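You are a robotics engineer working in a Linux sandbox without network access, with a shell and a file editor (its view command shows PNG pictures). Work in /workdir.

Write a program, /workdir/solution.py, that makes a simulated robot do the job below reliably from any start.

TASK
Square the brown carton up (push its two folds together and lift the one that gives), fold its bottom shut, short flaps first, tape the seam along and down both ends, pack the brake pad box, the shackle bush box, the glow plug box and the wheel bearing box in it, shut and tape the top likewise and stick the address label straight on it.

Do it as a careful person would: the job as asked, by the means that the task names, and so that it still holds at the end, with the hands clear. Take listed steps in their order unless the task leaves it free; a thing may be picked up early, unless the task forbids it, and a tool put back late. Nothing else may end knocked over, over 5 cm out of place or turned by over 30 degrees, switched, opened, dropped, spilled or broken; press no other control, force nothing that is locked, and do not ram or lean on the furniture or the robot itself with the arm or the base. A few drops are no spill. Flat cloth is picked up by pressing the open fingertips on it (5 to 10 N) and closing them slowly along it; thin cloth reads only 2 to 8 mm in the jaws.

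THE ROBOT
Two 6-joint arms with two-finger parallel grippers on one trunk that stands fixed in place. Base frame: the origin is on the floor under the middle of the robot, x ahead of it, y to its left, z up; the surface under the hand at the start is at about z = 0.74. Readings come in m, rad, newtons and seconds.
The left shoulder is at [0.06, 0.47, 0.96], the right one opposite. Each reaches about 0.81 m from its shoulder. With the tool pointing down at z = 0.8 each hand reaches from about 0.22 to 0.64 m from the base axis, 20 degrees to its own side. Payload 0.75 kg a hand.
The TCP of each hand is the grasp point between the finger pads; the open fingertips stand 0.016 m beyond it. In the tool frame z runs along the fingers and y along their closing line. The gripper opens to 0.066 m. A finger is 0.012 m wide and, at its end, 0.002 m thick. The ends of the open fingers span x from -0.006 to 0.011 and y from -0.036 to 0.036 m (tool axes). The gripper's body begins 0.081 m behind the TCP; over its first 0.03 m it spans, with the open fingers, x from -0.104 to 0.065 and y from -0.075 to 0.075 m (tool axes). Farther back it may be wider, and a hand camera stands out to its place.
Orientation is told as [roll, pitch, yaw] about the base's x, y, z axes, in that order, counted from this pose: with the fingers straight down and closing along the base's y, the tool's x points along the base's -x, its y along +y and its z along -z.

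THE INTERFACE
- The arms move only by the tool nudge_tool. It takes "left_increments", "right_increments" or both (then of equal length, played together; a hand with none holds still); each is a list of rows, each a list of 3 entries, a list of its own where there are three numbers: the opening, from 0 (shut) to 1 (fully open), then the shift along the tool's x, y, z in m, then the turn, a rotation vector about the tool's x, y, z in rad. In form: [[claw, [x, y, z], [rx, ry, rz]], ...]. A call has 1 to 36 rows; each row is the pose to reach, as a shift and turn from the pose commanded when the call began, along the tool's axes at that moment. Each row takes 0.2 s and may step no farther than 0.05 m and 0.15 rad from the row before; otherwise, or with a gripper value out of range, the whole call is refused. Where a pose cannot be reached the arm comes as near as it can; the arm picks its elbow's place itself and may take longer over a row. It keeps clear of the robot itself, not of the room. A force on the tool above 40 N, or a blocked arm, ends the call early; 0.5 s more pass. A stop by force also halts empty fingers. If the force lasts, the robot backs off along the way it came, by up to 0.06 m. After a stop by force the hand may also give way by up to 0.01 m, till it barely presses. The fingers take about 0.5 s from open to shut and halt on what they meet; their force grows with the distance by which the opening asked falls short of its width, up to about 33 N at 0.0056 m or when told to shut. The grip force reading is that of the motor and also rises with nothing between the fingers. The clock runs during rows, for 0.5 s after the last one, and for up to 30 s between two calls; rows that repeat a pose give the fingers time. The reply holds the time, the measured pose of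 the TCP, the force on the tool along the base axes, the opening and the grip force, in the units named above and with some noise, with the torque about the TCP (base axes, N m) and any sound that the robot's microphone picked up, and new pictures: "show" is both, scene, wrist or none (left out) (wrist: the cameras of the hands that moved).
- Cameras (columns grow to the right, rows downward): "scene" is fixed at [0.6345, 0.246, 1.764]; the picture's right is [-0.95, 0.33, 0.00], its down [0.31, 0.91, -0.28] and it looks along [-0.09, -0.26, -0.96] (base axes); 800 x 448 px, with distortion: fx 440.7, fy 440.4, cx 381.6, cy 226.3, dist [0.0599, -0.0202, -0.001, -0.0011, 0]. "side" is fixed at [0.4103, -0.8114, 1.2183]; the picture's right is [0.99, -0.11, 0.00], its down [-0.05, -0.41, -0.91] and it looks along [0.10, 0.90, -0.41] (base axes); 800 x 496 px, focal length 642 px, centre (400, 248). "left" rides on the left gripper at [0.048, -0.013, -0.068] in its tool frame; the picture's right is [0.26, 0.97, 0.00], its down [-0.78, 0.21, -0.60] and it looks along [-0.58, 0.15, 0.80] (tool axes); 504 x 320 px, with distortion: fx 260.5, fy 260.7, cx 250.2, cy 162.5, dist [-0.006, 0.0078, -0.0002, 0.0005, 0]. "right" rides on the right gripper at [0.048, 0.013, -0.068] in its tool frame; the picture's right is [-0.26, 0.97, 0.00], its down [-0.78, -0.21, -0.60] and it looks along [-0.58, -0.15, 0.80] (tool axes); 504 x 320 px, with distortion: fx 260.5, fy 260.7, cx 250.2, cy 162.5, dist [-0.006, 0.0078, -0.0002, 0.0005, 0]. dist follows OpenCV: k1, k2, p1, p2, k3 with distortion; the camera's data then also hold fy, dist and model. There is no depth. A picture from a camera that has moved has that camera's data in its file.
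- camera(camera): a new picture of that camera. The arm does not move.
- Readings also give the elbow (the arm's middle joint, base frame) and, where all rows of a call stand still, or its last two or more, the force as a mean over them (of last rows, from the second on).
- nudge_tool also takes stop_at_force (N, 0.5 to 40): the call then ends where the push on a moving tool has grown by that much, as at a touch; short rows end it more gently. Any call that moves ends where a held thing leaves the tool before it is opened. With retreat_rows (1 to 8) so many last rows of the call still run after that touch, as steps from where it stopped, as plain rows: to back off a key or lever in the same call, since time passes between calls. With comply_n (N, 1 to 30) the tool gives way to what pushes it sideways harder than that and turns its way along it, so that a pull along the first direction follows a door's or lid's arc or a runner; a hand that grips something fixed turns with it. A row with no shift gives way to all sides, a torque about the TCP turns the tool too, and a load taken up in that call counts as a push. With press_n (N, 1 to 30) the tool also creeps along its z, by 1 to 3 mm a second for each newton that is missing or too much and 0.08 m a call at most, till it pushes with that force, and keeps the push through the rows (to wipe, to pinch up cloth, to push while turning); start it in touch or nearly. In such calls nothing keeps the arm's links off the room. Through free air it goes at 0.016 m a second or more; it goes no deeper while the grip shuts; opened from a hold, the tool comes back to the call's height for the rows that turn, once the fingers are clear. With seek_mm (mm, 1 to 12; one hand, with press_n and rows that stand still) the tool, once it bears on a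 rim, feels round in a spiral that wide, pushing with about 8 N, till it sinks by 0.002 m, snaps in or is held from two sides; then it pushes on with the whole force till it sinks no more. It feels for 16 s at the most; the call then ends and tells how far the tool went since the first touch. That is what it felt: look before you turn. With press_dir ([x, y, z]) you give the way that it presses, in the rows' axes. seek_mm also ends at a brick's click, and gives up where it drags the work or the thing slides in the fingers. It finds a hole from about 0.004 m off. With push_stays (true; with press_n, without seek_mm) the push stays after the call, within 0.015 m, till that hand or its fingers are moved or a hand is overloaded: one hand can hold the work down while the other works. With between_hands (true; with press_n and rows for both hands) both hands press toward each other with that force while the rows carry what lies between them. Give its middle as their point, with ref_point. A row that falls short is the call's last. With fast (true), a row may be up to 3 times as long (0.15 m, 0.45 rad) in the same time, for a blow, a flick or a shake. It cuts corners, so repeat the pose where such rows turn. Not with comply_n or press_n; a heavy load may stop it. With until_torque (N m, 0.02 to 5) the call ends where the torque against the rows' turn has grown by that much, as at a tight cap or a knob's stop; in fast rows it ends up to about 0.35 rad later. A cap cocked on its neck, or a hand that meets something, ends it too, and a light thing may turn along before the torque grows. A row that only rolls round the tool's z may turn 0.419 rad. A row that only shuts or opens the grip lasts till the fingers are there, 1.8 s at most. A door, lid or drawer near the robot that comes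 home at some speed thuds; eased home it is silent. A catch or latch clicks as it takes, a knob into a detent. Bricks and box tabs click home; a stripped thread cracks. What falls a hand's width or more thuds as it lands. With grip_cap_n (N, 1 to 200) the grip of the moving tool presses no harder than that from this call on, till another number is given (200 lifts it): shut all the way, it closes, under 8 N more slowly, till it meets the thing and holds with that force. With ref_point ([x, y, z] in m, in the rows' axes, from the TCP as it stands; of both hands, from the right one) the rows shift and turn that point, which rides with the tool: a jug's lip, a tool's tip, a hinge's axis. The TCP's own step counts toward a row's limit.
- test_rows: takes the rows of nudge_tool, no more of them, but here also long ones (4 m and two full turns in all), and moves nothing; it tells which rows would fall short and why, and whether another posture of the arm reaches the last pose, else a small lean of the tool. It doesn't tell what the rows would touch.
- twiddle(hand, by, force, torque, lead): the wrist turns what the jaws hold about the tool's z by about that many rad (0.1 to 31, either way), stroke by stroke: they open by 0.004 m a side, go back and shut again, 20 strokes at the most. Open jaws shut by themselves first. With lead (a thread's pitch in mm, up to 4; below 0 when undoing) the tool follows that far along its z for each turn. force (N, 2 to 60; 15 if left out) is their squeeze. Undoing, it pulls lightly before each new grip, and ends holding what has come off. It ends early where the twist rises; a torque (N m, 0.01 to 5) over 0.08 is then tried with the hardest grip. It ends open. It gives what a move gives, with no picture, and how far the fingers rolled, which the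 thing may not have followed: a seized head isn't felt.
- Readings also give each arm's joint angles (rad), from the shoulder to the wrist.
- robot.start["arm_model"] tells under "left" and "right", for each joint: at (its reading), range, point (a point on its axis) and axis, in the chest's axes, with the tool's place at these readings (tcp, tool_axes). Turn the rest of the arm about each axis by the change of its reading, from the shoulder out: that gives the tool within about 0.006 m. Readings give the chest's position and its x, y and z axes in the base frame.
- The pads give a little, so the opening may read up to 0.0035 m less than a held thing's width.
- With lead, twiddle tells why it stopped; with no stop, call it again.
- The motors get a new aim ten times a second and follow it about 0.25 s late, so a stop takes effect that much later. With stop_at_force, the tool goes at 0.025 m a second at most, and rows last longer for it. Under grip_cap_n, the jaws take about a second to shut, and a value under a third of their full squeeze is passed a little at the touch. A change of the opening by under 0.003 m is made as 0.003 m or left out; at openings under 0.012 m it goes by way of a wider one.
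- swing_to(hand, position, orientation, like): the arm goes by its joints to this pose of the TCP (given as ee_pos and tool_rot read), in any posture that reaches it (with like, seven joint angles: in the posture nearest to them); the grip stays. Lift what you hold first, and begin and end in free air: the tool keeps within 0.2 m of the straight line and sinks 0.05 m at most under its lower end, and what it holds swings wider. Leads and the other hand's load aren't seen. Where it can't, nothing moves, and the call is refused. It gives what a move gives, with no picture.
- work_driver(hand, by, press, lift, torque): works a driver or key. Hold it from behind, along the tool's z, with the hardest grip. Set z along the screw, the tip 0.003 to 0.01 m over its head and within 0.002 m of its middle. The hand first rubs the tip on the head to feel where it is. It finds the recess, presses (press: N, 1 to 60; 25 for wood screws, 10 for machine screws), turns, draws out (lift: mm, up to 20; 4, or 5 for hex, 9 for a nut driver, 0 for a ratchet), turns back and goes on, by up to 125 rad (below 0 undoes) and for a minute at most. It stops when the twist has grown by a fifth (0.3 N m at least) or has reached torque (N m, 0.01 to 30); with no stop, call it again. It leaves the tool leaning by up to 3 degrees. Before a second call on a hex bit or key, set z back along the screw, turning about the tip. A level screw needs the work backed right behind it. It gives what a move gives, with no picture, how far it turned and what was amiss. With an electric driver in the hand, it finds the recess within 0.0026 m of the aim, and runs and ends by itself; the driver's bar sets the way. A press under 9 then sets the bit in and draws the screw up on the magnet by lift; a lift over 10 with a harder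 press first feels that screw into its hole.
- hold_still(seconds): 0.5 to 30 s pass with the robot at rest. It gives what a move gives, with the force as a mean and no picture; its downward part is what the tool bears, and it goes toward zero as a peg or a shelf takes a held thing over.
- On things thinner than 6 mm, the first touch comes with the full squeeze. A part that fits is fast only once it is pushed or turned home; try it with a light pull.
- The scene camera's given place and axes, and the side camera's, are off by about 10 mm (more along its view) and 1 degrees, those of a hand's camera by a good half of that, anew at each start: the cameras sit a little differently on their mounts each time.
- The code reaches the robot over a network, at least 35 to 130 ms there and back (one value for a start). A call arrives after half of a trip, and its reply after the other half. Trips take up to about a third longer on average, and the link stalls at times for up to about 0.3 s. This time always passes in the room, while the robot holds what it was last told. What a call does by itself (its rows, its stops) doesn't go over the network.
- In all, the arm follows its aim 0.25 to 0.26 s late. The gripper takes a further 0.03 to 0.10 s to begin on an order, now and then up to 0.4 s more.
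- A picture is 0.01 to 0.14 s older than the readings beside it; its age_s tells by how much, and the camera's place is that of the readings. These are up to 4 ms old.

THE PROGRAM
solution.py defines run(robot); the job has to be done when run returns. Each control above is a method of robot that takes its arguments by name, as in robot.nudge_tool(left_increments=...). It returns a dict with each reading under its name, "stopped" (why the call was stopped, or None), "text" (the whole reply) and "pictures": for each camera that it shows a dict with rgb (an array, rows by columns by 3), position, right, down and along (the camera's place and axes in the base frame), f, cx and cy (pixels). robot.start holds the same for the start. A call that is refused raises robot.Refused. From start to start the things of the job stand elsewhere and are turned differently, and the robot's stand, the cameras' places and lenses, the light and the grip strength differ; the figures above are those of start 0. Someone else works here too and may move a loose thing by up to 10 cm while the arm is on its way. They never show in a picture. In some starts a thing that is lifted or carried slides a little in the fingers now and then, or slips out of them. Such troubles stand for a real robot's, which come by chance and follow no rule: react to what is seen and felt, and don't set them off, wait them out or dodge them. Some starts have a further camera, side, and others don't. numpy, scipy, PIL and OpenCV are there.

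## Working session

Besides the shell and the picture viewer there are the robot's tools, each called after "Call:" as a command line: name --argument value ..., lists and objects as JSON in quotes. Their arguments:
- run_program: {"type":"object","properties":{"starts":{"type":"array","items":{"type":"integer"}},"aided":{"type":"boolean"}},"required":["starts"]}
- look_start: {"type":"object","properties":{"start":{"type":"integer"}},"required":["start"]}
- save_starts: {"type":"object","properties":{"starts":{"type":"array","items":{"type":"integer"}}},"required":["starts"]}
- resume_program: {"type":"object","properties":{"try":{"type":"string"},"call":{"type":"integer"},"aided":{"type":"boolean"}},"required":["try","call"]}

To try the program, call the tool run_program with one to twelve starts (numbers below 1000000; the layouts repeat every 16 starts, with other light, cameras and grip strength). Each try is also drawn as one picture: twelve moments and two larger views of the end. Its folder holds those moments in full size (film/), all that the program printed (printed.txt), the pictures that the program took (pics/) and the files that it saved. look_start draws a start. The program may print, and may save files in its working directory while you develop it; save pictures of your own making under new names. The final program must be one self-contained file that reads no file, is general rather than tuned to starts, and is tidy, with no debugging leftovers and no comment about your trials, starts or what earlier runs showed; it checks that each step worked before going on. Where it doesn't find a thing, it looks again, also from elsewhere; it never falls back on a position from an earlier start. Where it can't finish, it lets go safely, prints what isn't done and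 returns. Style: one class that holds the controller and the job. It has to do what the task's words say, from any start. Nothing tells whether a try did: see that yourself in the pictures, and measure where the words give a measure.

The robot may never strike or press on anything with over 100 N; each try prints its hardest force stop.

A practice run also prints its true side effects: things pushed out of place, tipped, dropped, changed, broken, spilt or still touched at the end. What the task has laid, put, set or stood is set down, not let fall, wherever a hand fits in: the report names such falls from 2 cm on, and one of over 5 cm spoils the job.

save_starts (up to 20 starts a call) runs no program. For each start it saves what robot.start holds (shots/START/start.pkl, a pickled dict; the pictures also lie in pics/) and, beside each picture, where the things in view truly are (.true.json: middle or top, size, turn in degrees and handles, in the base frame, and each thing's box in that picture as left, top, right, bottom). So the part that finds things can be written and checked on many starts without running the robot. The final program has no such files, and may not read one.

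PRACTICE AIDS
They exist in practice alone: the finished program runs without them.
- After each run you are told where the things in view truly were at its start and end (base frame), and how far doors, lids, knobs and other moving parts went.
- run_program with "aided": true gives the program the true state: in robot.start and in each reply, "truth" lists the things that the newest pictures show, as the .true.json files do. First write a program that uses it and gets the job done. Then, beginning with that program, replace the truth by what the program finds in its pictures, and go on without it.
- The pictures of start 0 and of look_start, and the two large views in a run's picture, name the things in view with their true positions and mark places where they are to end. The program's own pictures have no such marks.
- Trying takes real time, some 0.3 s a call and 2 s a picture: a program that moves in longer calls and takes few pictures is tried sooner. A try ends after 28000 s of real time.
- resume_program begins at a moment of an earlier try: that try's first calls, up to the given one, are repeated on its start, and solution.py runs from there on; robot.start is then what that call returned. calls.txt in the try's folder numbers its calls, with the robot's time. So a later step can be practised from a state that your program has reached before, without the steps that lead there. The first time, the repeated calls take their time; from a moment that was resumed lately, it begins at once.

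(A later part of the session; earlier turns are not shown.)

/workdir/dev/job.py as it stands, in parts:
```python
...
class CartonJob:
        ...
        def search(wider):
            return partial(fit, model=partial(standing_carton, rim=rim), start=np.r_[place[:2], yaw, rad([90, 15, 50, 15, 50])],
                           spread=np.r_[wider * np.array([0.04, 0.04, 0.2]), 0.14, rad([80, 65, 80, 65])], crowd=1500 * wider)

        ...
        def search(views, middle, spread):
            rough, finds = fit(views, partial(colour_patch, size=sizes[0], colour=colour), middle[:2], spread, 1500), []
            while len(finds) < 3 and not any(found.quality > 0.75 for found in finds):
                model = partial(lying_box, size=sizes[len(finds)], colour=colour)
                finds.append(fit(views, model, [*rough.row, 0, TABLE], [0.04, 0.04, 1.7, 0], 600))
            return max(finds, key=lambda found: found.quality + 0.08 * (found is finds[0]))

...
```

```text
truly, at the end (base frame, m): brown carton middle [0.368, -0.213, 0.792], turned 163.0 degrees; brake pad box middle [0.364, -0.133, 0.765], turned 74.0 degrees; brown carton inside top [0.391, -0.139, 0.748], turned 163.0 degrees; shackle bush box middle [0.413, -0.148, 0.766], turned -106.0 degrees; glow plug box middle [0.391, -0.138, 0.796], turned -105.0 degrees; wheel bearing box middle [0.389, -0.136, 0.819], turned -105.0 degrees; address label middle [0.397, -0.106, 0.845], turned -107.0 degrees; label feeder middle [0.36, 0.189, 0.777], turned -89.0 degrees; brown carton front top flap middle [0.379, -0.176, 0.843], turned to 90.0 degrees (shut 90.0, open 0.0); brown carton back top flap middle [0.398, -0.101, 0.843], turned to 90.2 degrees (shut 90.0, open 0.0); red tape gun middle [0.456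, -0.475, 0.769], turned 6.0 degrees; brown carton right top flap middle [0.318, -0.116, 0.839], turned to 89.9 degrees (shut 90.0, open 0.0); brown carton left top flap middle [0.459, -0.161, 0.839], turned to 89.9 degrees (shut 90.0, open 0.0); brown carton back wall middle [0.409, -0.065, 0.792], turned to 91.7 degrees (shut 90.0, open 0.0); seventeen millimetre socket middle [0.317, -0.579, 0.76], turned -90.0 degrees; brown carton right wall middle [0.282, -0.106, 0.792], turned to 88.3 degrees (shut 90.0, open 0.0)
truly, parts that move: brown carton back wall turns from 90 (shut) to 0 (open) degrees: 178 at the start, 45 to 178 on the way, 91.7 at the end; brown carton back bottom flap turns from 90 (shut) to 0 (open) degrees: 0 at the start, -2.2 to 90.4 on the way, 90 at the end; brown carton left wall turns from 90 (shut) to 0 (open) degrees: 2 at the start, 2 to 135 on the way, 88.3 at the end; brown carton front bottom flap turns from 90 (shut) to 0 (open) degrees: 0 at the start, 0 to 90.3 on the way, 90 at the end; brown carton left bottom flap turns from 90 (shut) to 0 (open) degrees: 0 at the start, 0 to 163.3 on the way, 89.7 at the end; brown carton right wall turns from 90 (shut) to 0 (open) degrees: 2 at the start, 2 to 135 on the way, 88.3 at the end; brown carton back top flap turns from 90 (shut) to 0 (open) degrees: 0 at the start, -104.3 to 90.3 on the way, 90.2 at the end; brown carton right bottom flap turns from 90 (shut) to 0 (open) degrees: -0 at the start, -0 to 162.5 on the way, 89.7 at the end
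pack the brake pad box: a move ended early: stopped in row 5 (right hand): the held thing left the tool; the commanded pose is now the measured one
The carton is packed, taped and labelled.

start 9034: the program ran to its end; ended at 1022 s after 496 calls; force stops 0; side effects: none; picture: runs/151_start9034/film.png
truly, at the start (base frame, m): brown carton middle [0.44, -0.091, 0.742], turned -68.0 degrees; brake pad box middle [0.333, 0.115, 0.759], turned 71.0 degrees; brown carton inside top [0.398, -0.107, 0.818], turned -68.0 degrees; shackle bush box middle [0.611, 0.13, 0.76], turned -37.0 degrees; glow plug box middle [0.433, 0.106, 0.752], turned -90.0 degrees; wheel bearing box middle [0.635, 0.244, 0.751], turned 97.0 degrees; address label middle [0.404, 0.259, 0.815], turned -97.0 degrees; label feeder middle [0.43, 0.256, 0.777], turned -97.0 degrees; brown carton left bottom flap middle [0.348, -0.09, 0.748], turned to 0.0 degrees (shut 90.0, open 0.0); brown carton front bottom flap middle [0.357, -0.124, 0.742], turned to 0.0 degrees (shut 90.0, open 0.0); brown carton left wall middle [0.427, -0.058, 0.748], turned to 2.0 degrees (shut 90.0, open 0.0); brown carton back bottom flap middle [0.413, -0.263, 0.751], turned to 0.0 degrees (shut 90.0, open 0.0); brown carton back wall middle [0.496, -0.23, 0.751], turned to 178.0 degrees (shut 90.0, open 0.0); brown carton left top flap middle [0.505, -0.026, 0.748], turned to 0.0 degrees (shut 90.0, open 0.0); brown carton right bottom flap middle [0.43, -0.294, 0.744], turned to -0.0 degrees (shut 90.0, open 0.0); brown carton front top flap middle [0.522, -0.057, 0.742], turned to 0.0 degrees (shut 90.0, open 0.0)
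truly, at the end (base frame, m): brown carton middle [0.377, -0.212, 0.792], turned 163.0 degrees; brake pad box middle [0.373, -0.133, 0.765], turned 75.0 degrees; brown carton inside top [0.399, -0.138, 0.748], turned 163.0 degrees; shackle bush box middle [0.422, -0.149, 0.766], turned -105.0 degrees; glow plug box middle [0.396, -0.141, 0.796], turned 75.0 degrees; wheel bearing box middle [0.396, -0.141, 0.819], turned 73.0 degrees; address label middle [0.407, -0.104, 0.845], turned -107.0 degrees; brown carton front top flap middle [0.388, -0.175, 0.843], turned to 90.1 degrees (shut 90.0, open 0.0); brown carton back top flap middle [0.405, -0.1, 0.843], turned to 90.3 degrees (shut 90.0, open 0.0); label feeder middle [0.43, 0.256, 0.777], turned -97.0 degrees; red tape gun middle [0.461, -0.441, 0.769], turned -7.0 degrees; brown carton right top flap middle [0.326, -0.116, 0.839], turned to 90.0 degrees (shut 90.0, open 0.0); brown carton back wall middle [0.416, -0.063, 0.792], turned to 92.0 degrees (shut 90.0, open 0.0); brown carton left top flap middle [0.467, -0.16, 0.839], turned to 90.0 degrees (shut 90.0, open 0.0); seventeen millimetre socket middle [0.317, -0.529, 0.76], turned -90.0 degrees; fifteen millimetre socket middle [0.317, -0.585, 0.76], turned -90.0 degrees
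truly, parts that move: brown carton left bottom flap turns from 90 (shut) to 0 (open) degrees: 0 at the start, 0 to 164.4 on the way, 89.7 at the end; brown carton front bottom flap turns from 90 (shut) to 0 (open) degrees: 0 at the start, 0 to 90.3 on the way, 90 at the end; brown carton left wall turns from 90 (shut) to 0 (open) degrees: 2 at the start, 2 to 135 on the way, 88 at the end; brown carton back bottom flap turns from 90 (shut) to 0 (open) degrees: 0 at the start, -3.1 to 90.3 on the way, 90 at the end; brown carton back wall turns from 90 (shut) to 0 (open) degrees: 178 at the start, 45 to 178 on the way, 92 at the end; brown carton left top flap turns from 90 (shut) to 0 (open) degrees: 0 at the start, -0.2 to 145.4 on the way, 90 at the end; brown carton right bottom flap turns from 90 (shut) to 0 (open) degrees: -0 at the start, -0 to 159.8 on the way, 89.7 at the end; brown carton front top flap turns from 90 (shut) to 0 (open) degrees: 0 at the start, -103.7 to 90.3 on the way, 90.1 at the end
The carton is packed, taped and labelled.

start 9039: the program ran to its end; ended at 1124 s after 527 calls; force stops 0; side effects: none; picture: runs/151_start9039/film.png
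truly, at the start (base frame, m): brown carton middle [0.405, -0.125, 0.742], turned -90.0 degrees; brake pad box middle [0.296, 0.049, 0.759], turned 74.0 degrees; brown carton inside top [0.36, -0.125, 0.818], turned -90.0 degrees; shackle bush box middle [0.527, 0.168, 0.76], turned -37.0 degrees; glow plug box middle [0.577, 0.08, 0.752], turned -12.0 degrees; wheel bearing box middle [0.436, 0.042, 0.751], turned -44.0 degrees; address label middle [0.34, 0.217, 0.815], turned -90.0 degrees; label feeder middle [0.366, 0.217, 0.777], turned -90.0 degrees; brown carton left bottom flap middle [0.32, -0.09, 0.748], turned to 0.0 degrees (shut 90.0, open 0.0); brown carton front bottom flap middle [0.316, -0.125, 0.742], turned to 0.0 degrees (shut 90.0, open 0.0); brown carton left wall middle [0.405, -0.09, 0.748], turned to 2.0 degrees (shut 90.0, open 0.0); brown carton back bottom flap middle [0.316, -0.275, 0.751], turned to 0.0 degrees (shut 90.0, open 0.0); brown carton back wall middle [0.405, -0.275, 0.751], turned to 178.0 degrees (shut 90.0, open 0.0); brown carton left top flap middle [0.49, -0.09, 0.748], turned to 0.0 degrees (shut 90.0, open 0.0); brown carton right bottom flap middle [0.32, -0.31, 0.744], turned to -0.0 degrees (shut 90.0, open 0.0); brown carton front top flap middle [0.494, -0.125, 0.742], turned to 0.0 degrees (shut 90.0, open 0.0)
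truly, at the end (base frame, m): brown carton middle [0.367, -0.21, 0.792], turned 163.0 degrees; brake pad box middle [0.361, -0.13, 0.765], turned 74.0 degrees; brown carton inside top [0.39, -0.137, 0.748], turned 163.0 degrees; shackle bush box middle [0.412, -0.144, 0.766], turned 71.0 degrees; glow plug box middle [0.388, -0.139, 0.796], turned -105.0 degrees; wheel bearing box middle [0.385, -0.138, 0.819], turned -107.0 degrees; address label middle [0.396, -0.101, 0.845], turned -106.0 degrees; label feeder middle [0.366, 0.217, 0.777], turned -90.0 degrees; brown carton front top flap middle [0.378, -0.174, 0.843], turned to 90.0 degrees (shut 90.0, open 0.0); red tape gun middle [0.411, -0.475, 0.769], turned 4.0 degrees; brown carton back top flap middle [0.397, -0.099, 0.843], turned to 90.3 degrees (shut 90.0, open 0.0); brown carton right top flap middle [0.318, -0.113, 0.839], turned to 90.0 degrees (shut 90.0, open 0.0); brown carton back wall middle [0.408, -0.062, 0.792], turned to 92.0 degrees (shut 90.0, open 0.0); brown carton left top flap middle [0.457, -0.16, 0.839], turned to 90.0 degrees (shut 90.0, open 0.0); seventeen millimetre socket middle [0.267, -0.579, 0.76], turned -90.0 degrees; brown carton right wall middle [0.281, -0.103, 0.792], turned to 88.0 degrees (shut 90.0, open 0.0)
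truly, parts that move: brown carton left bottom flap turns from 90 (shut) to 0 (open) degrees: 0 at the start, -0.1 to 159.6 on the way, 89.7 at the end; brown carton front bottom flap turns from 90 (shut) to 0 (open) degrees: 0 at the start, 0 to 90.3 on the way, 90 at the end; brown carton left wall turns from 90 (shut) to 0 (open) degrees: 2 at the start, 2 to 135 on the way, 88 at the end; brown carton back bottom flap turns from 90 (shut) to 0 (open) degrees: 0 at the start, -2.6 to 90.3 on the way, 90 at the end; brown carton back wall turns from 90 (shut) to 0 (open) degrees: 178 at the start, 45 to 178 on the way, 92 at the end; brown carton left top flap turns from 90 (shut) to 0 (open) degrees: 0 at the start, 0 to 159.7 on the way, 90 at the end; brown carton right bottom flap turns from 90 (shut) to 0 (open) degrees: -0 at the start, -0 to 172 on the way, 89.7 at the end; brown carton front top flap turns from 90 (shut) to 0 (open) degrees: 0 at the start, -103.3 to 90.3 on the way, 90 at the end
pack the shackle bush box: a move ended early: stopped in row 6 (left hand): the held thing left the tool; the commanded pose is now the measured one
pack the shackle bush box: the shackle bush box is not in the jaws
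The carton is packed, taped and labelled.

start 9040: the program ran to its end; ended at 376 s after 232 calls; force stops 0; side effects: none; picture: runs/151_start9040/film.png
truly, at the start (base frame, m): brown carton middle [0.443, -0.035, 0.742], turned -93.0 degrees; brake pad box middle [0.378, 0.154, 0.759], turned -174.0 degrees; brown carton inside top [0.398, -0.033, 0.818], turned -93.0 degrees; shackle bush box middle [0.668, 0.313, 0.76], turned -154.0 degrees; glow plug box middle [0.472, 0.165, 0.752], turned -85.0 degrees; wheel bearing box middle [0.551, 0.189, 0.751], turned 22.0 degrees; address label middle [0.443, 0.309, 0.815], turned -83.0 degrees; label feeder middle [0.469, 0.312, 0.777], turned -83.0 degrees; brown carton left bottom flap middle [0.36, 0.004, 0.748], turned to 0.0 degrees (shut 90.0, open 0.0); brown carton front bottom flap middle [0.354, -0.03, 0.742], turned to 0.0 degrees (shut 90.0, open 0.0); brown carton back bottom flap middle [0.346, -0.18, 0.751], turned to 0.0 degrees (shut 90.0, open 0.0); brown carton left wall middle [0.445, 0.0, 0.748], turned to 2.0 degrees (shut 90.0, open 0.0); brown carton right bottom flap middle [0.349, -0.215, 0.744], turned to -0.0 degrees (shut 90.0, open 0.0); brown carton back wall middle [0.435, -0.185, 0.751], turned to 178.0 degrees (shut 90.0, open 0.0); brown carton right wall middle [0.433, -0.22, 0.744], turned to 2.0 degrees (shut 90.0, open 0.0); brown carton left top flap middle [0.53, -0.004, 0.748], turned to 0.0 degrees (shut 90.0, open 0.0)
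truly, at the end (base frame, m): brown carton middle [0.339, -0.246, 0.866], turned -26.0 degrees; brake pad box middle [0.378, 0.154, 0.759], turned -174.0 degrees; brown carton inside top [0.373, -0.177, 0.911], turned -26.0 degrees; shackle bush box middle [0.668, 0.313, 0.76], turned -154.0 degrees; glow plug box middle [0.472, 0.165, 0.752], turned -85.0 degrees; wheel bearing box middle [0.551, 0.189, 0.751], turned 22.0 degrees; address label middle [0.443, 0.309, 0.815], turned -83.0 degrees; brown carton front bottom flap middle [0.351, -0.222, 0.944], turned to 44.4 degrees (shut 90.0, open 0.0); brown carton right bottom flap middle [0.442, -0.21, 0.915], turned to 87.1 degrees (shut 90.0, open 0.0); brown carton back bottom flap middle [0.41, -0.114, 0.955], turned to 6.6 degrees (shut 90.0, open 0.0); brown carton right wall middle [0.476, -0.228, 0.866], turned to 88.0 degrees (shut 90.0, open 0.0); brown carton left bottom flap middle [0.309, -0.146, 0.914], turned to 88.3 degrees (shut 90.0, open 0.0); brown carton back wall middle [0.412, -0.11, 0.866], turned to 92.0 degrees (shut 90.0, open 0.0); seventeen millimetre socket middle [0.367, -0.479, 0.76], turned -90.0 degrees; brown carton left wall middle [0.275, -0.128, 0.866], turned to 88.0 degrees (shut 90.0, open 0.0); brown carton front top flap middle [0.34, -0.245, 0.778], turned to 2.1 degrees (shut 90.0, open 0.0)
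truly, parts that move: brown carton left bottom flap turns from 90 (shut) to 0 (open) degrees: 0 at the start, 0 to 159.9 on the way, 88.3 at the end; brown carton front bottom flap turns from 90 (shut) to 0 (open) degrees: 0 at the start, 0 to 88.3 on the way, 44.4 at the end; brown carton back bottom flap turns from 90 (shut) to 0 (open) degrees: 0 at the start, -2.6 to 6.7 on the way, 6.6 at the end; brown carton left wall turns from 90 (shut) to 0 (open) degrees: 2 at the start, 2 to 135 on the way, 88 at the end; brown carton right bottom flap turns from 90 (shut) to 0 (open) degrees: -0 at the start, -0 to 159.9 on the way, 87.1 at the end; brown carton back wall turns from 90 (shut) to 0 (open) degrees: 178 at the start, 45 to 178 on the way, 92 at the end; brown carton right wall turns from 90 (shut) to 0 (open) degrees: 2 at the start, 2 to 135 on the way, 88 at the end; brown carton left top flap turns from 90 (shut) to 0 (open) degrees: 0 at the start, 0 to 0 on the way, 0 at the end
fold the bottom's long flaps: the left hand cannot go the way from [ 0.44 -0.05  0.96]
fold the bottom's long flaps: the left hand cannot go the way from [ 0.44 -0.05  0.96]
fold the bottom's long flaps: the left hand cannot go the way from [ 0.44 -0.05  0.96]
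fold the bottom's long flaps: the left hand cannot go the way from [ 0.44 -0.05  0.96]
fold the bottom's long flaps: the left hand cannot go the way from [ 0.44 -0.05  0.96]
Not done: fold the bottom's long flaps, tape the bottom, turn the carton over, spread the top's long flaps, make room for packing, pack the brake pad box, pack the shackle bush box, pack the glow plug box, pack the wheel bearing box, bring the carton back, fold the top's short flaps, fold the top's long flaps, tape the top, stick the label on

start 9051: the program ran to its end; ended at 380 s after 232 calls; force stops 0; side effects: none; picture: runs/151_start9051/film.png
truly, at the start (base frame, m): brown carton middle [0.42, -0.2, 0.742], turned -121.0 degrees; brake pad box middle [0.254, 0.094, 0.759], turned 94.0 degrees; brown carton inside top [0.382, -0.177, 0.818], turned -121.0 degrees; shackle bush box middle [0.588, 0.167, 0.76], turned 123.0 degrees; glow plug box middle [0.345, 0.042, 0.752], turned 115.0 degrees; wheel bearing box middle [0.454, -0.005, 0.751], turned -84.0 degrees; address label middle [0.341, 0.179, 0.815], turned -85.0 degrees; label feeder middle [0.366, 0.181, 0.777], turned -85.0 degrees; brown carton back top flap middle [0.421, -0.374, 0.751], turned to 0.0 degrees (shut 90.0, open 0.0); brown carton back wall middle [0.344, -0.329, 0.751], turned to 178.0 degrees (shut 90.0, open 0.0); brown carton front top flap middle [0.497, -0.245, 0.742], turned to 0.0 degrees (shut 90.0, open 0.0); brown carton left bottom flap middle [0.365, -0.126, 0.748], turned to 0.0 degrees (shut 90.0, open 0.0); brown carton left top flap middle [0.511, -0.213, 0.748], turned to 0.0 degrees (shut 90.0, open 0.0); brown carton left wall middle [0.438, -0.17, 0.748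], turned to 2.0 degrees (shut 90.0, open 0.0); brown carton front bottom flap middle [0.344, -0.155, 0.742], turned to 0.0 degrees (shut 90.0, open 0.0); brown carton back bottom flap middle [0.268, -0.284, 0.751], turned to 0.0 degrees (shut 90.0, open 0.0)
truly, at the end (base frame, m): brown carton middle [0.329, -0.272, 0.866], turned -25.0 degrees; brake pad box middle [0.254, 0.094, 0.759], turned 94.0 degrees; brown carton inside top [0.361, -0.202, 0.911], turned -25.0 degrees; shackle bush box middle [0.588, 0.167, 0.76], turned 123.0 degrees; glow plug box middle [0.345, 0.042, 0.752], turned 115.0 degrees; wheel bearing box middle [0.452, 0.003, 0.751], turned -93.0 degrees; address label middle [0.341, 0.179, 0.815], turned -85.0 degrees; brown carton front bottom flap middle [0.34, -0.248, 0.945], turned to 43.8 degrees (shut 90.0, open 0.0); brown carton right bottom flap middle [0.432, -0.233, 0.914], turned to 89.4 degrees (shut 90.0, open 0.0); brown carton right wall middle [0.466, -0.251, 0.866], turned to 87.4 degrees (shut 90.0, open 0.0); brown carton back bottom flap middle [0.398, -0.139, 0.955], turned to 6.6 degrees (shut 90.0, open 0.0); brown carton left bottom flap middle [0.297, -0.174, 0.913], turned to 89.6 degrees (shut 90.0, open 0.0); label feeder middle [0.366, 0.181, 0.777], turned -85.0 degrees; brown carton front top flap middle [0.33, -0.271, 0.778], turned to 1.5 degrees (shut 90.0, open 0.0); brown carton back wall middle [0.4, -0.135, 0.866], turned to 92.6 degrees (shut 90.0, open 0.0); red tape gun middle [0.414, -0.535, 0.769], turned -2.0 degrees
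truly, parts that move: brown carton back top flap turns from 90 (shut) to 0 (open) degrees: 0 at the start, -1.7 to 1 on the way, -0.6 at the end; brown carton back wall turns from 90 (shut) to 0 (open) degrees: 178 at the start, 45 to 178 on the way, 92.6 at the end; brown carton front top flap turns from 90 (shut) to 0 (open) degrees: 0 at the start, -0.3 to 3 on the way, 1.5 at the end; brown carton left bottom flap turns from 90 (shut) to 0 (open) degrees: 0 at the start, 0 to 162.1 on the way, 89.6 at the end; brown carton left top flap turns from 90 (shut) to 0 (open) degrees: 0 at the start, 0 to 0 on the way, 0 at the end; brown carton left wall turns from 90 (shut) to 0 (open) degrees: 2 at the start, 2 to 135 on the way, 87.4 at the end; brown carton front bottom flap turns from 90 (shut) to 0 (open) degrees: 0 at the start, 0 to 87.2 on the way, 43.8 at the end; brown carton back bottom flap turns from 90 (shut) to 0 (open) degrees: 0 at the start, -2.1 to 6.6 on the way, 6.6 at the end
fold the bottom's long flaps: the left hand cannot go the way from [ 0.43 -0.07  0.96]
fold the bottom's long flaps: the left hand cannot go the way from [ 0.43 -0.07  0.96]
fold the bottom's long flaps: the left hand cannot go the way from [ 0.43 -0.07  0.96]
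fold the bottom's long flaps: the left hand cannot go the way from [ 0.43 -0.07  0.96]
fold the bottom's long flaps: the left hand cannot go the way from [ 0.43 -0.07  0.96]
Not done: fold the bottom's long flaps, tape the bottom, turn the carton over, spread the top's long flaps, make room for packing, pack the brake pad box, pack the shackle bush box, pack the glow plug box, pack the wheel bearing box, bring the carton back, fold the top's short flaps, fold the top's long flaps, tape the top, stick the label on

start 9054: the program ran to its end; ended at 1126 s after 537 calls; force stops 0; side effects: none; picture: runs/151_start9054/film.png
truly, at the start (base frame, m): brown carton middle [0.47, -0.059, 0.742], turned -86.0 degrees; brake pad box middle [0.408, 0.119, 0.759], turned -162.0 degrees; brown carton inside top [0.425, -0.062, 0.818], turned -86.0 degrees; shackle bush box middle [0.544, 0.29, 0.76], turned 110.0 degrees; glow plug box middle [0.61, 0.189, 0.752], turned 166.0 degrees; wheel bearing box middle [0.556, 0.106, 0.751], turned -83.0 degrees; address label middle [0.362, 0.27, 0.815], turned -79.0 degrees; label feeder middle [0.388, 0.276, 0.777], turned -79.0 degrees; brown carton left bottom flap middle [0.383, -0.029, 0.748], turned to 0.0 degrees (shut 90.0, open 0.0); brown carton front bottom flap middle [0.381, -0.064, 0.742], turned to 0.0 degrees (shut 90.0, open 0.0); brown carton back bottom flap middle [0.391, -0.214, 0.751], turned to 0.0 degrees (shut 90.0, open 0.0); brown carton left wall middle [0.467, -0.024, 0.748], turned to 2.0 degrees (shut 90.0, open 0.0); brown carton right bottom flap middle [0.397, -0.249, 0.744], turned to -0.0 degrees (shut 90.0, open 0.0); brown carton back wall middle [0.479, -0.208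, 0.751], turned to 178.0 degrees (shut 90.0, open 0.0); brown carton left top flap middle [0.552, -0.018, 0.748], turned to 0.0 degrees (shut 90.0, open 0.0); brown carton right wall middle [0.481, -0.244, 0.744], turned to 2.0 degrees (shut 90.0, open 0.0)
truly, at the end (base frame, m): brown carton middle [0.375, -0.22, 0.792], turned 166.0 degrees; brake pad box middle [0.37, -0.14, 0.765], turned -105.0 degrees; brown carton inside top [0.394, -0.145, 0.748], turned 166.0 degrees; shackle bush box middle [0.422, -0.155, 0.766], turned -105.0 degrees; glow plug box middle [0.395, -0.145, 0.796], turned -105.0 degrees; wheel bearing box middle [0.394, -0.148, 0.819], turned -108.0 degrees; address label middle [0.401, -0.113, 0.845], turned -106.0 degrees; brown carton front top flap middle [0.384, -0.183, 0.843], turned to 90.2 degrees (shut 90.0, open 0.0); label feeder middle [0.388, 0.276, 0.777], turned -79.0 degrees; brown carton back top flap middle [0.404, -0.108, 0.843], turned to 90.3 degrees (shut 90.0, open 0.0); red tape gun middle [0.459, -0.44, 0.769], turned -8.0 degrees; brown carton left top flap middle [0.466, -0.163, 0.839], turned to 90.0 degrees (shut 90.0, open 0.0); brown carton right top flap middle [0.323, -0.127, 0.839], turned to 90.0 degrees (shut 90.0, open 0.0); brown carton back wall middle [0.414, -0.071, 0.792], turned to 89.8 degrees (shut 90.0, open 0.0); seventeen millimetre socket middle [0.317, -0.529, 0.76], turned -90.0 degrees; fifteen millimetre socket middle [0.317, -0.585, 0.76], turned -90.0 degrees
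truly, parts that move: brown carton left bottom flap turns from 90 (shut) to 0 (open) degrees: 0 at the start, 0 to 156.1 on the way, 89.7 at the end; brown carton front bottom flap turns from 90 (shut) to 0 (open) degrees: 0 at the start, 0 to 90.3 on the way, 90 at the end; brown carton back bottom flap turns from 90 (shut) to 0 (open) degrees: 0 at the start, -2 to 90.3 on the way, 90 at the end; brown carton left wall turns from 90 (shut) to 0 (open) degrees: 2 at the start, 2 to 135 on the way, 90.2 at the end; brown carton right bottom flap turns from 90 (shut) to 0 (open) degrees: -0 at the start, -0 to 159.9 on the way, 89.7 at the end; brown carton back wall turns from 90 (shut) to 0 (open) degrees: 178 at the start, 45 to 178 on the way, 89.8 at the end; brown carton left top flap turns from 90 (shut) to 0 (open) degrees: 0 at the start, -1.1 to 161.3 on the way, 90 at the end; brown carton right wall turns from 90 (shut) to 0 (open) degrees: 2 at the start, 2 to 135 on the way, 90.2 at the end
pack the brake pad box: a move ended early: stopped in row 8 (right hand): the held thing left the tool; the commanded pose is now the measured one
pack the shackle bush box: the shackle bush box is not in the jaws
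The carton is packed, taped and labelled.

start 9069: the program ran to its end; ended at 1224 s after 644 calls; force stops 0; side effects: parcel label is still touched; picture: runs/151_start9069/film.png
truly, at the start (base frame, m): brown carton middle [0.384, -0.106, 0.742], turned -81.0 degrees; brake pad box middle [0.354, 0.115, 0.759], turned 11.0 degrees; brown carton inside top [0.34, -0.112, 0.818], turned -81.0 degrees; shackle bush box middle [0.56, 0.237, 0.76], turned -19.0 degrees; glow plug box middle [0.675, 0.184, 0.752], turned -95.0 degrees; wheel bearing box middle [0.476, 0.106, 0.751], turned -146.0 degrees; address label middle [0.328, 0.272, 0.815], turned -111.0 degrees; label feeder middle [0.352, 0.262, 0.777], turned -111.0 degrees; brown carton left bottom flap middle [0.295, -0.084, 0.748], turned to 0.0 degrees (shut 90.0, open 0.0); brown carton front bottom flap middle [0.296, -0.119, 0.742], turned to 0.0 degrees (shut 90.0, open 0.0); brown carton left wall middle [0.379, -0.071, 0.748], turned to 2.0 degrees (shut 90.0, open 0.0); brown carton back bottom flap middle [0.319, -0.267, 0.751], turned to 0.0 degrees (shut 90.0, open 0.0); brown carton back wall middle [0.407, -0.254, 0.751], turned to 178.0 degrees (shut 90.0, open 0.0); brown carton left top flap middle [0.463, -0.058, 0.748], turned to 0.0 degrees (shut 90.0, open 0.0); brown carton front top flap middle [0.472, -0.092, 0.742], turned to 0.0 degrees (shut 90.0, open 0.0); brown carton right bottom flap middle [0.328, -0.301, 0.744], turned to -0.0 degrees (shut 90.0, open 0.0)
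truly, at the end (base frame, m): brown carton middle [0.365, -0.215, 0.792], turned 164.0 degrees; brake pad box middle [0.359, -0.134, 0.765], turned 75.0 degrees; brown carton inside top [0.387, -0.141, 0.748], turned 164.0 degrees; shackle bush box middle [0.41, -0.147, 0.766], turned 75.0 degrees; glow plug box middle [0.385, -0.14, 0.796], turned 75.0 degrees; wheel bearing box middle [0.381, -0.144, 0.819], turned -105.0 degrees; address label middle [0.341, 0.131, 1.068], turned -90.0 degrees; brown carton front top flap middle [0.376, -0.178, 0.843], turned to 90.2 degrees (shut 90.0, open 0.0); label feeder middle [0.352, 0.262, 0.777], turned -111.0 degrees; brown carton back top flap middle [0.394, -0.103, 0.843], turned to 90.3 degrees (shut 90.0, open 0.0); red tape gun middle [0.457, -0.44, 0.769], turned -6.0 degrees; brown carton right top flap middle [0.315, -0.119, 0.839], turned to 90.1 degrees (shut 90.0, open 0.0); seventeen millimetre socket middle [0.317, -0.529, 0.76], turned -90.0 degrees; brown carton left top flap middle [0.455, -0.162, 0.839], turned to 90.0 degrees (shut 90.0, open 0.0); brown carton back wall middle [0.405, -0.066, 0.792], turned to 91.7 degrees (shut 90.0, open 0.0); fifteen millimetre socket middle [0.317, -0.585, 0.76], turned -90.0 degrees
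truly, parts that move: brown carton left bottom flap turns from 90 (shut) to 0 (open) degrees: 0 at the start, 0 to 164.5 on the way, 89.7 at the end; brown carton front bottom flap turns from 90 (shut) to 0 (open) degrees: 0 at the start, 0 to 90.3 on the way, 90 at the end; brown carton left wall turns from 90 (shut) to 0 (open) degrees: 2 at the start, 2 to 135 on the way, 88.3 at the end; brown carton back bottom flap turns from 90 (shut) to 0 (open) degrees: 0 at the start, -3 to 90.3 on the way, 90 at the end; brown carton back wall turns from 90 (shut) to 0 (open) degrees: 178 at the start, 45 to 178 on the way, 91.7 at the end; brown carton left top flap turns from 90 (shut) to 0 (open) degrees: 0 at the start, -0.8 to 161.5 on the way, 90 at the end; brown carton front top flap turns from 90 (shut) to 0 (open) degrees: 0 at the start, -104.9 to 90.3 on the way, 90.2 at the end; brown carton right bottom flap turns from 90 (shut) to 0 (open) degrees: -0 at the start, -0 to 166.3 on the way, 89.7 at the end
pack the wheel bearing box: a move ended early: stopped in row 8 (left hand): the held thing left the tool; the commanded pose is now the measured one
stick the label on: a move ended early: stopped in row 12 (left hand): the held thing left the tool; the commanded pose is now the measured one
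stick the label on: the label is not to be seen
stick the label on: the label is not to be seen
stick the label on: the label is not to be seen
stick the label on: the label is not to be seen
stick the label on: the label is not to be seen
Not done: stick the label on
```

```bash
cd /workdir; cat src/80_label.py; python3 - <<'E'
import re
s=open('/workdir/src/62_flaps.py').read()+open('/workdir/src/60_square.py').read()+open('/workdir/src/66_flip.py').read()
for n in ('fold_pair','centred'):
    m=re.search(r'    def '+n+r'\(.*?(?=\n    def |\Z)',s+open('/workdir/src/90_job.py').read(),re.S); print(m.group(0) if m else n+' none')
E
grep -n "stopped\|left the tool" src/40_control.py; for s in 9040 9051; do ls runs/151_start$s/pics | grep scene.png | tail -14 | tr '\n' ' '; echo; done; ls runs/151_start9005/pics | grep "left.png" | tail -32 | tr '\n' ' '
```

```text
    # ---- Labelling

    def pinching(self, point, along, pitch, grip):
        """The waypoint that points the left hand along the label and down, one finger above the other."""
        return goal(point, tool(slant(-along, 90 - pitch), np.cross(Z, along)), grip, by=TIP)

    def take_label(self, label):
        """Lifts the overhanging end with the lower finger, shuts the upper one on it and peels the label off."""
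        along = rot_z(label.yaw) @ X

        def lower_tip(inward, height, grip):
            point = label.centre + (inward - LABEL[0] / 2) * along + height * Z
            return self.pinching(point + grip * OPENING / 2 * slant(along, pitch), along, pitch, grip)

        for pitch in range(40, 66, 5):
            way = [lower_tip(-0.008, 0.09, 0.7), lower_tip(-0.008, 0, 0.7), lower_tip(-0.004, -0.016, 0.7), lower_tip(0.013, -0.016, 0.7)]
            if hand_clearance(way + [lower_tip(0.014, 0.008, 0)], self.surroundings()[-1:]) > 0.012:
                break
        self.begin({"left": way}, label)
        self.go("left", *way, step=0.012, hold=1)
        self.peek()
        self.go("left", lower_tip(0.013, 0.001, 0.7), step=0.004, hold=1)
        self.peek()
        self.go("left", *[lower_tip(0.014, 0.008 - 0.01 * grip, grip) for grip in np.linspace(0.65, 0, 12)], hold=2)
        self.peek()
        self.go("left", lower_tip(0.02, 0.03, 0), lower_tip(0.04, 0.07, 0), lower_tip(0.05, 0.16, 0), step=0.008)
        self.peek()

    def stick_label(self, carton):
        """Lays the label on the left flap from its far end on, and dabs it down with the right hand."""
        e, n, _ = rot_z(carton.yaw).T
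        middle = at_height(carton.centre, RIM + 0.001) + 0.035 * n
        far, free = middle + LABEL[0] / 2 * e, LABEL[0] - 0.015

        def held(slope, lift=0.0, grip=0, back=0.0):
            return self.pinching(far + free * slant(-e, 90 - slope) + lift * Z - back * e, e, 32, grip)

        def over(along, height, aside=0.0, force=0):
            return goal(middle + along * e + aside * n + height * Z, tool(slant(-n, 20), -e), 0, -force * Z, TIP)

        def dabs(places):
            return [over(along, height, aside, force) for along, aside in places
                    for height, force in ((0.012, 0), (0, 6), (0.012, 0))]

        self.begin({"left": [held(45, 0.05), held(6)]})
        left_behind = fit(self.look("scene"), lying_label, self.label.row, [0.11, 0.11, 0.5])
        if left_behind.quality > 0.7 and left_behind.shares["white"] > 0.6:
            raise RuntimeError("the label is still on its feeder")
        self.go("left", held(45, 0.015))
        self.go("left", held(45), held(25), held(6), step=0.006, hold=1)
        self.peek()
        self.begin({"right": [over(0.045, 0.08), over(0.045, 0), over(-0.05, 0)]})
        self.go("right", *dabs([(0.045, 0), (0.022, 0), (0, 0)])[:-1], step=0.01, hold=1)
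        self.grip("left", 0.25, hold=2)
        self.go("left", held(6, 0.004, 0.25, 0.03), step=0.006)
        self.go("left", held(6, 0.06, 0.25, 0.04), shifted(held(6, 0.1, 0.25, 0.02), 0.2 * Y))
        self.go("right", over(0, 0.012), *dabs([(-0.022, 0), (-0.046, 0)] + [(along, -0.025) for along in (-0.045, -0.015, 0.015, 0.045)]
                                                + [(along, 0.025) for along in (0.045, 0.015, -0.015, -0.045)]), step=0.012)
        self.go("right", over(-0.045, 0.08, 0.025))
    def fold_pair(self, carton, half, height, start, end, push, first=None):
        """Folds the flaps on the left and on the right inward, each with a shut hand: together, or one hand first."""
        axes = rot_z(wrap(carton.yaw, np.pi / 2))

        def both(angle, gap, force, radius=0.055):
            poses = []
            for h in HANDS:
                out = SIDE[h] * axes[:, 1]
                R, normal = tool(slant(out, 47), -out), slant(out, 90 - angle)
                point = at_height(carton.centre, height) + half * out + radius * slant(-out, angle)
                point += normal * (0.002 + gap + TIP[0] * abs(normal @ R[:, 0]))
                poses.append(self.within_reach(h, goal(point, R, 0, -force * normal, TIP), margin=0.02))
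            return poses

        before = [both(0, 0.04 - 0.1 * np.sin(rad(start)), 0, 0.11), both(start, 0.02, 0)]
        fold = [both(angle, 0, push * max(angle, 0) / end) for angle in np.linspace(start, end, 8)]
        self.begin(paired(before + fold), carton)
        self.move(paired(before))
        for hands in [[first], [h for h in HANDS if h != first]] if first else [HANDS]:
            self.move({h: paired(fold)[h] for h in hands}, step=0.012, hold=1)
        self.peek()
        self.move(paired([both(75, 0, 2), both(55, 0, 1), both(45, 0.04, 0)]), step=0.02)

    def centred(self):
        """The carton; if it is still empty and has slid off the spot, it is brought back first."""
        carton = self.see_carton()
        if carton.rim == RIM or np.linalg.norm(carton.centre - self.spot) < 0.014 and abs(carton.yaw - SKEW) < rad(3.5):
            return carton
        self.slide(carton, self.spot, SKEW)
        self.move(paired([self.clamp(self.spot, height, SKEW, 0, 40, gap, 0) for height, gap in ((0.856, 0.02), (0.953, 0.05))]))
        self.park()
        return self.see_carton()

113:            if reply["stopped"] or "out of reach" in reply["text"]:
114:                for h in HANDS if reply["stopped"] else commands:
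116:                raise RuntimeError("a move ended early: " + str(reply["stopped"] or "out of reach"))
186_scene.png 190_scene.png 194_scene.png 202_scene.png 206_scene.png 210_scene.png 218_scene.png 222_scene.png 226_scene.png 234_scene.png 238_scene.png 242_scene.png 250_scene.png 254_scene.png 
186_scene.png 190_scene.png 194_scene.png 202_scene.png 206_scene.png 210_scene.png 218_scene.png 222_scene.png 226_scene.png 234_scene.png 238_scene.png 242_scene.png 250_scene.png 254_scene.png 
470_left.png 507_left.png 511_left.png 515_left.png 519_left.png 523_left.png 536_left.png 540_left.png 544_left.png 548_left.png 553_left.png 561_left.png 565_left.png 569_left.png 573_left.png 578_left.png 586_left.png 590_left.png 594_left.png 598_left.png 603_left.png 611_left.png 615_left.png 619_left.png 623_left.png 628_left.png 636_left.png 640_left.png 644_left.png 648_left.png 653_left.png 661_left.png 
```

```bash
cd /workdir; ls src; wc -l src/*; sed -n 1,200p src/40_control.py
```

```text
00_head.py
10_math.py
15_shapes.py
20_calib.py
30_vision.py
40_control.py
50_find.py
60_square.py
62_flaps.py
64_tape.py
66_flip.py
70_pack.py
80_label.py
90_job.py
    75 src/00_head.py
   160 src/10_math.py
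    57 src/15_shapes.py
   110 src/20_calib.py
   262 src/30_vision.py
   237 src/40_control.py
   161 src/50_find.py
   125 src/60_square.py
    76 src/62_flaps.py
   224 src/64_tape.py
    93 src/66_flip.py
   156 src/70_pack.py
    60 src/80_label.py
   137 src/90_job.py
  1933 total

class CartonJob:
    """The controller of both arms and the job that they do. A step that fails raises RuntimeError."""

    def __init__(self, robot):
        self.robot = robot
        self.reply = robot.start
        self.errors = {name: np.zeros(15) for name in CAMERAS}
        self.posture = {h: self.joints(h) for h in HANDS}
        self.aim = {h: goal(*self.pose(h), grip=1.0) for h in HANDS}
        self.command = dict(self.aim)
        self.direction = {h: np.zeros(6) for h in HANDS}
        self.load = {h: None for h in HANDS}
        self.adrift = set()  # hands whose commanded pose is known only roughly
        self.views = {}  # the pictures taken since the last move
        self.heard = ""
        self.spot = self.edge = self.label = self.gun_rest = self.gun = self.carton = self.carried = None
        self.boxes, self.attempt = {}, 0
        self.gun_out = False  # taken from its place and not laid back yet

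    # ---- Readings

    def call(self, name, **arguments):
        reply = getattr(self.robot, name)(**arguments)
        self.reply = {**self.reply, **reply}
        self.heard += reply["text"].partition("heard:")[2].partition("\n")[0]
        if name != "camera":
            self.views = {}
        return reply

    def read_pose(self, hand):
        turn = Rotation.from_euler("xyz", self.reply[hand + "_tool_rot"]).as_matrix()
        return np.array(self.reply[hand + "_ee_pos"]), turn @ DOWN

    def joints(self, hand):
        """The joint angles as they are read."""
        coarse = np.delete(self.reply[hand + "_joint angles"], 2)
        fine = nearest_posture(hand, *self.read_pose(hand), coarse)
        return fine if fine is not None and np.abs(fine - coarse).max() < 0.01 else coarse

    def pose(self, hand):
        """Where the tool truly is."""
        return tool_pose(hand, self.joints(hand), self.errors[hand])

    def standing(self, hand, q, grip):
        """The waypoint at which the tool is when the arm truly stands at q."""
        return shifted(goal(*forward(hand, q), grip), self.errors[hand][6:9])

    def where(self, hand, point=TIP):
        p, R = self.pose(hand)
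        return p + R @ point

    def opening(self, hand):
        return self.reply[hand + "_opening"]

    def holds(self, hand, width):
        return abs(self.opening(hand) - width) < 0.008

    # ---- Motion

    def lead(self, hand, q, force, grip):
        """The pose to command so that the arm truly stands at q and pushes with `force`."""
        self.direction[hand] = np.clip(self.direction[hand] + (q - self.posture[hand]) / 0.003, -1, 1)
        self.posture[hand] = q
        moment, load = ZERO, self.load[hand]
        if load:
            R = forward(hand, q)[1]
            moment = np.cross(R @ load.point, force) + np.cross(R @ load.middle, load.weight * Z)
            force = force + load.weight * Z
        lead = yielding(hand, q, self.direction[hand], force, moment)
        return goal(*forward(hand, q - self.errors[hand][:6] + lead), grip)

    def swing(self, hand, q):
        """Goes to a posture by the joints, which also makes the commanded pose known again."""
        grip = self.aim[hand].grip
        command = self.lead(hand, q, ZERO, grip)
        self.call("swing_to", hand=hand, position=command.p.tolist(), like=np.insert(q, 2, 0).tolist(),
                  orientation=Rotation.from_matrix(command.R @ DOWN).as_euler("xyz").tolist())
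        self.command[hand], self.aim[hand] = command, self.standing(hand, q, grip)
        self.adrift.discard(hand)

    def recover(self, hand, known):
        """Takes up the place where a stop has left the arm; `known` if that is the commanded pose now."""
        q = self.joints(hand) + self.errors[hand][:6]
        grip = self.command[hand].grip
        self.posture[hand], self.direction[hand] = q, np.zeros(6)
        self.aim[hand], self.command[hand] = goal(*self.pose(hand), grip), goal(*self.read_pose(hand), grip)
        self.adrift.add(hand)
        if not known:
            with suppress(self.robot.Refused):
                self.swing(hand, q)

    def play(self, commands, hold, **options):
        """Sends commanded poses, the same number for each hand, in as few calls as may be."""
        rows, last = [], {h: self.command[h] for h in commands}
        for poses in zip(*commands.values()):
            target = dict(zip(commands, poses))
            count = max(steps(last[h], target[h], 0.049, 0.148) for h in target)
            rows += [{h: blend(last[h], target[h], (i + 1) / count) for h in target} for i in range(count)]
            last = target
        rows += [last] * hold
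        while rows:
            count = 1
            while count < min(36, len(rows)) and all(
                    np.linalg.norm(rotvec(self.command[h].R.T @ w.R)) < 2.9 for h, w in rows[count].items()):
                count += 1
            for h in commands:
                base = self.command[h]
                options[h + "_increments"] = [[float(row[h].grip), (base.R.T @ (row[h].p - base.p)).tolist(),
                                               rotvec(base.R.T @ row[h].R).tolist()] for row in rows[:count]]
            reply = self.call("nudge_tool", **options)
            self.command.update(rows[count - 1])
            if reply["stopped"] or "out of reach" in reply["text"]:
                for h in HANDS if reply["stopped"] else commands:
                    self.recover(h, "measured one" in reply["text"])
                raise RuntimeError("a move ended early: " + str(reply["stopped"] or "out of reach"))
            rows = rows[count:]

    def move(self, ways, step=0.03, turn=0.12, hold=0, **options):
        """Moves hands in step along straight lines through their waypoints."""
        aim, posture, path = dict(self.aim), dict(self.posture), {h: [] for h in ways}
        for points in zip(*ways.values()):
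            count = max(steps(aim[h], w, step, turn) for h, w in zip(ways, points))
            for h, w in zip(ways, points):
                w = shifted(w, ZERO, aim[h].grip if w.grip is None else w.grip, w.force)
                for i in range(count):
                    on = blend(aim[h], w, (i + 1) / count)
                    posture[h] = nearest_posture(h, on.p - self.errors[h][6:9], on.R, posture[h])
                    if posture[h] is None:
                        raise RuntimeError(f"the {h} hand cannot reach {on.p.round(2)}")
                    path[h].append((posture[h], on.force, on.grip))
                aim[h] = w
        self.aim = aim
        self.play({h: [self.lead(h, *row) for row in path[h]] for h in ways}, hold, **options)

    def go(self, hand, *way, **options):
        self.move({hand: way}, **options)

    def grip(self, hand, opening, hold=3, **options):
        self.go(hand, shifted(self.aim[hand], ZERO, opening, self.aim[hand].force), hold=hold, **options)

    def travel(self, wanted, grips=None, hold=0):
        """Moves hands through free air to the postures wanted."""
        for h, q in wanted.items():
            if h in self.adrift:
                with suppress(self.robot.Refused):
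                    self.swing(h, self.posture[h])
            if q[4] * self.posture[h][4] < 0:  # rows cannot lead the wrist through its straight position
                way = route(h, self.posture[h], q, 30)
                first, last = np.flatnonzero(np.abs(way[:, 4]) < 0.4)[[0, -1]]
                self.travel({h: way[max(first - 1, 0)]})
                self.swing(h, way[min(last + 1, 30)])
        count = 1 + int(max(np.abs(q - self.posture[h]).max() for h, q in wanted.items()) / 0.1)
        commands = {}
        for h, q in wanted.items():
            self.aim[h] = self.standing(h, q, (grips or {}).get(h, self.aim[h].grip))
            commands[h] = [self.lead(h, on, ZERO, self.aim[h].grip) for on in route(h, self.posture[h], q, count)[1:]]
        self.play(commands, hold)

    def plan(self, hand, way):
        return best_posture(hand, [shifted(w, -self.errors[hand][6:9]) for w in way], self.errors[hand][:6])

    def within_reach(self, hand, w, by=TIP, margin=0.1):
        """The waypoint, leaning about the fingertips toward the shoulder as far as the reach demands."""
        point, options = w.p + w.R @ by, []
        axis = unit(np.cross(-w.R[:, 2], SHOULDER[hand] - point))
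        for angle in rad(np.arange(0, 46, 2)):
            leaning = goal(point, spin(angle * axis) @ w.R, w.grip, w.force, by)
            least = self.plan(hand, [leaning])[1]
            options.append((min(least, margin) - 0.1 * angle, leaning))
            if least > margin:
                break
        return max(options, key=lambda option: option[0])[1]

    def easiest(self, hand, ways):
        """The first of the ways that a hand can go with ease, else the best."""
        return max(ways, key=lambda way: min(self.plan(hand, way)[1], 0.06))

    def begin(self, ways, thing=None, hold=0):
        """Travels to the first waypoints, in postures that serve for the whole ways, and sees that the thing is still there."""
        firsts = {h: self.plan(h, way) for h, way in ways.items()}
        for h, (_, least) in firsts.items():
            if least < 0:
                raise RuntimeError(f"the {h} hand cannot go the way from {ways[h][0].p.round(2)}")
        self.travel({h: q for h, (q, _) in firsts.items()}, {h: way[0].grip for h, way in ways.items()}, hold)
        if thing:
            self.confirm(thing, *ways)

    def park(self, *hands):
        """Takes hands up beside the work, where their cameras look at it."""
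        rest = {h: watching(SPOT + [-0.01, 0, 0.11], SIDE[h] * Y, 16, 0.47) for h in hands or HANDS}
        self.travel({h: postures(h, w.p, w.R)[0] for h, w in rest.items()}, {h: 1.0 for h in rest}, hold=1)

    # ---- Pictures

    def view(self, name, picture):
        U, _, V = np.linalg.svd(np.column_stack([picture["right"], picture["down"], picture["along"]]))
        K = np.array([[picture["f"], 0, picture["cx"]], [0, picture.get("fy", picture["f"]), picture["cy"]], [0, 0, 1]])
        maps = cv2.initUndistortRectifyMap(K, np.array(picture.get("dist", np.zeros(5))), None, K, picture["rgb"].shape[1::-1], cv2.CV_32F)
        rgb = cv2.remap(picture["rgb"], *maps, cv2.INTER_CUBIC, borderMode=cv2.BORDER_REPLICATE)
```

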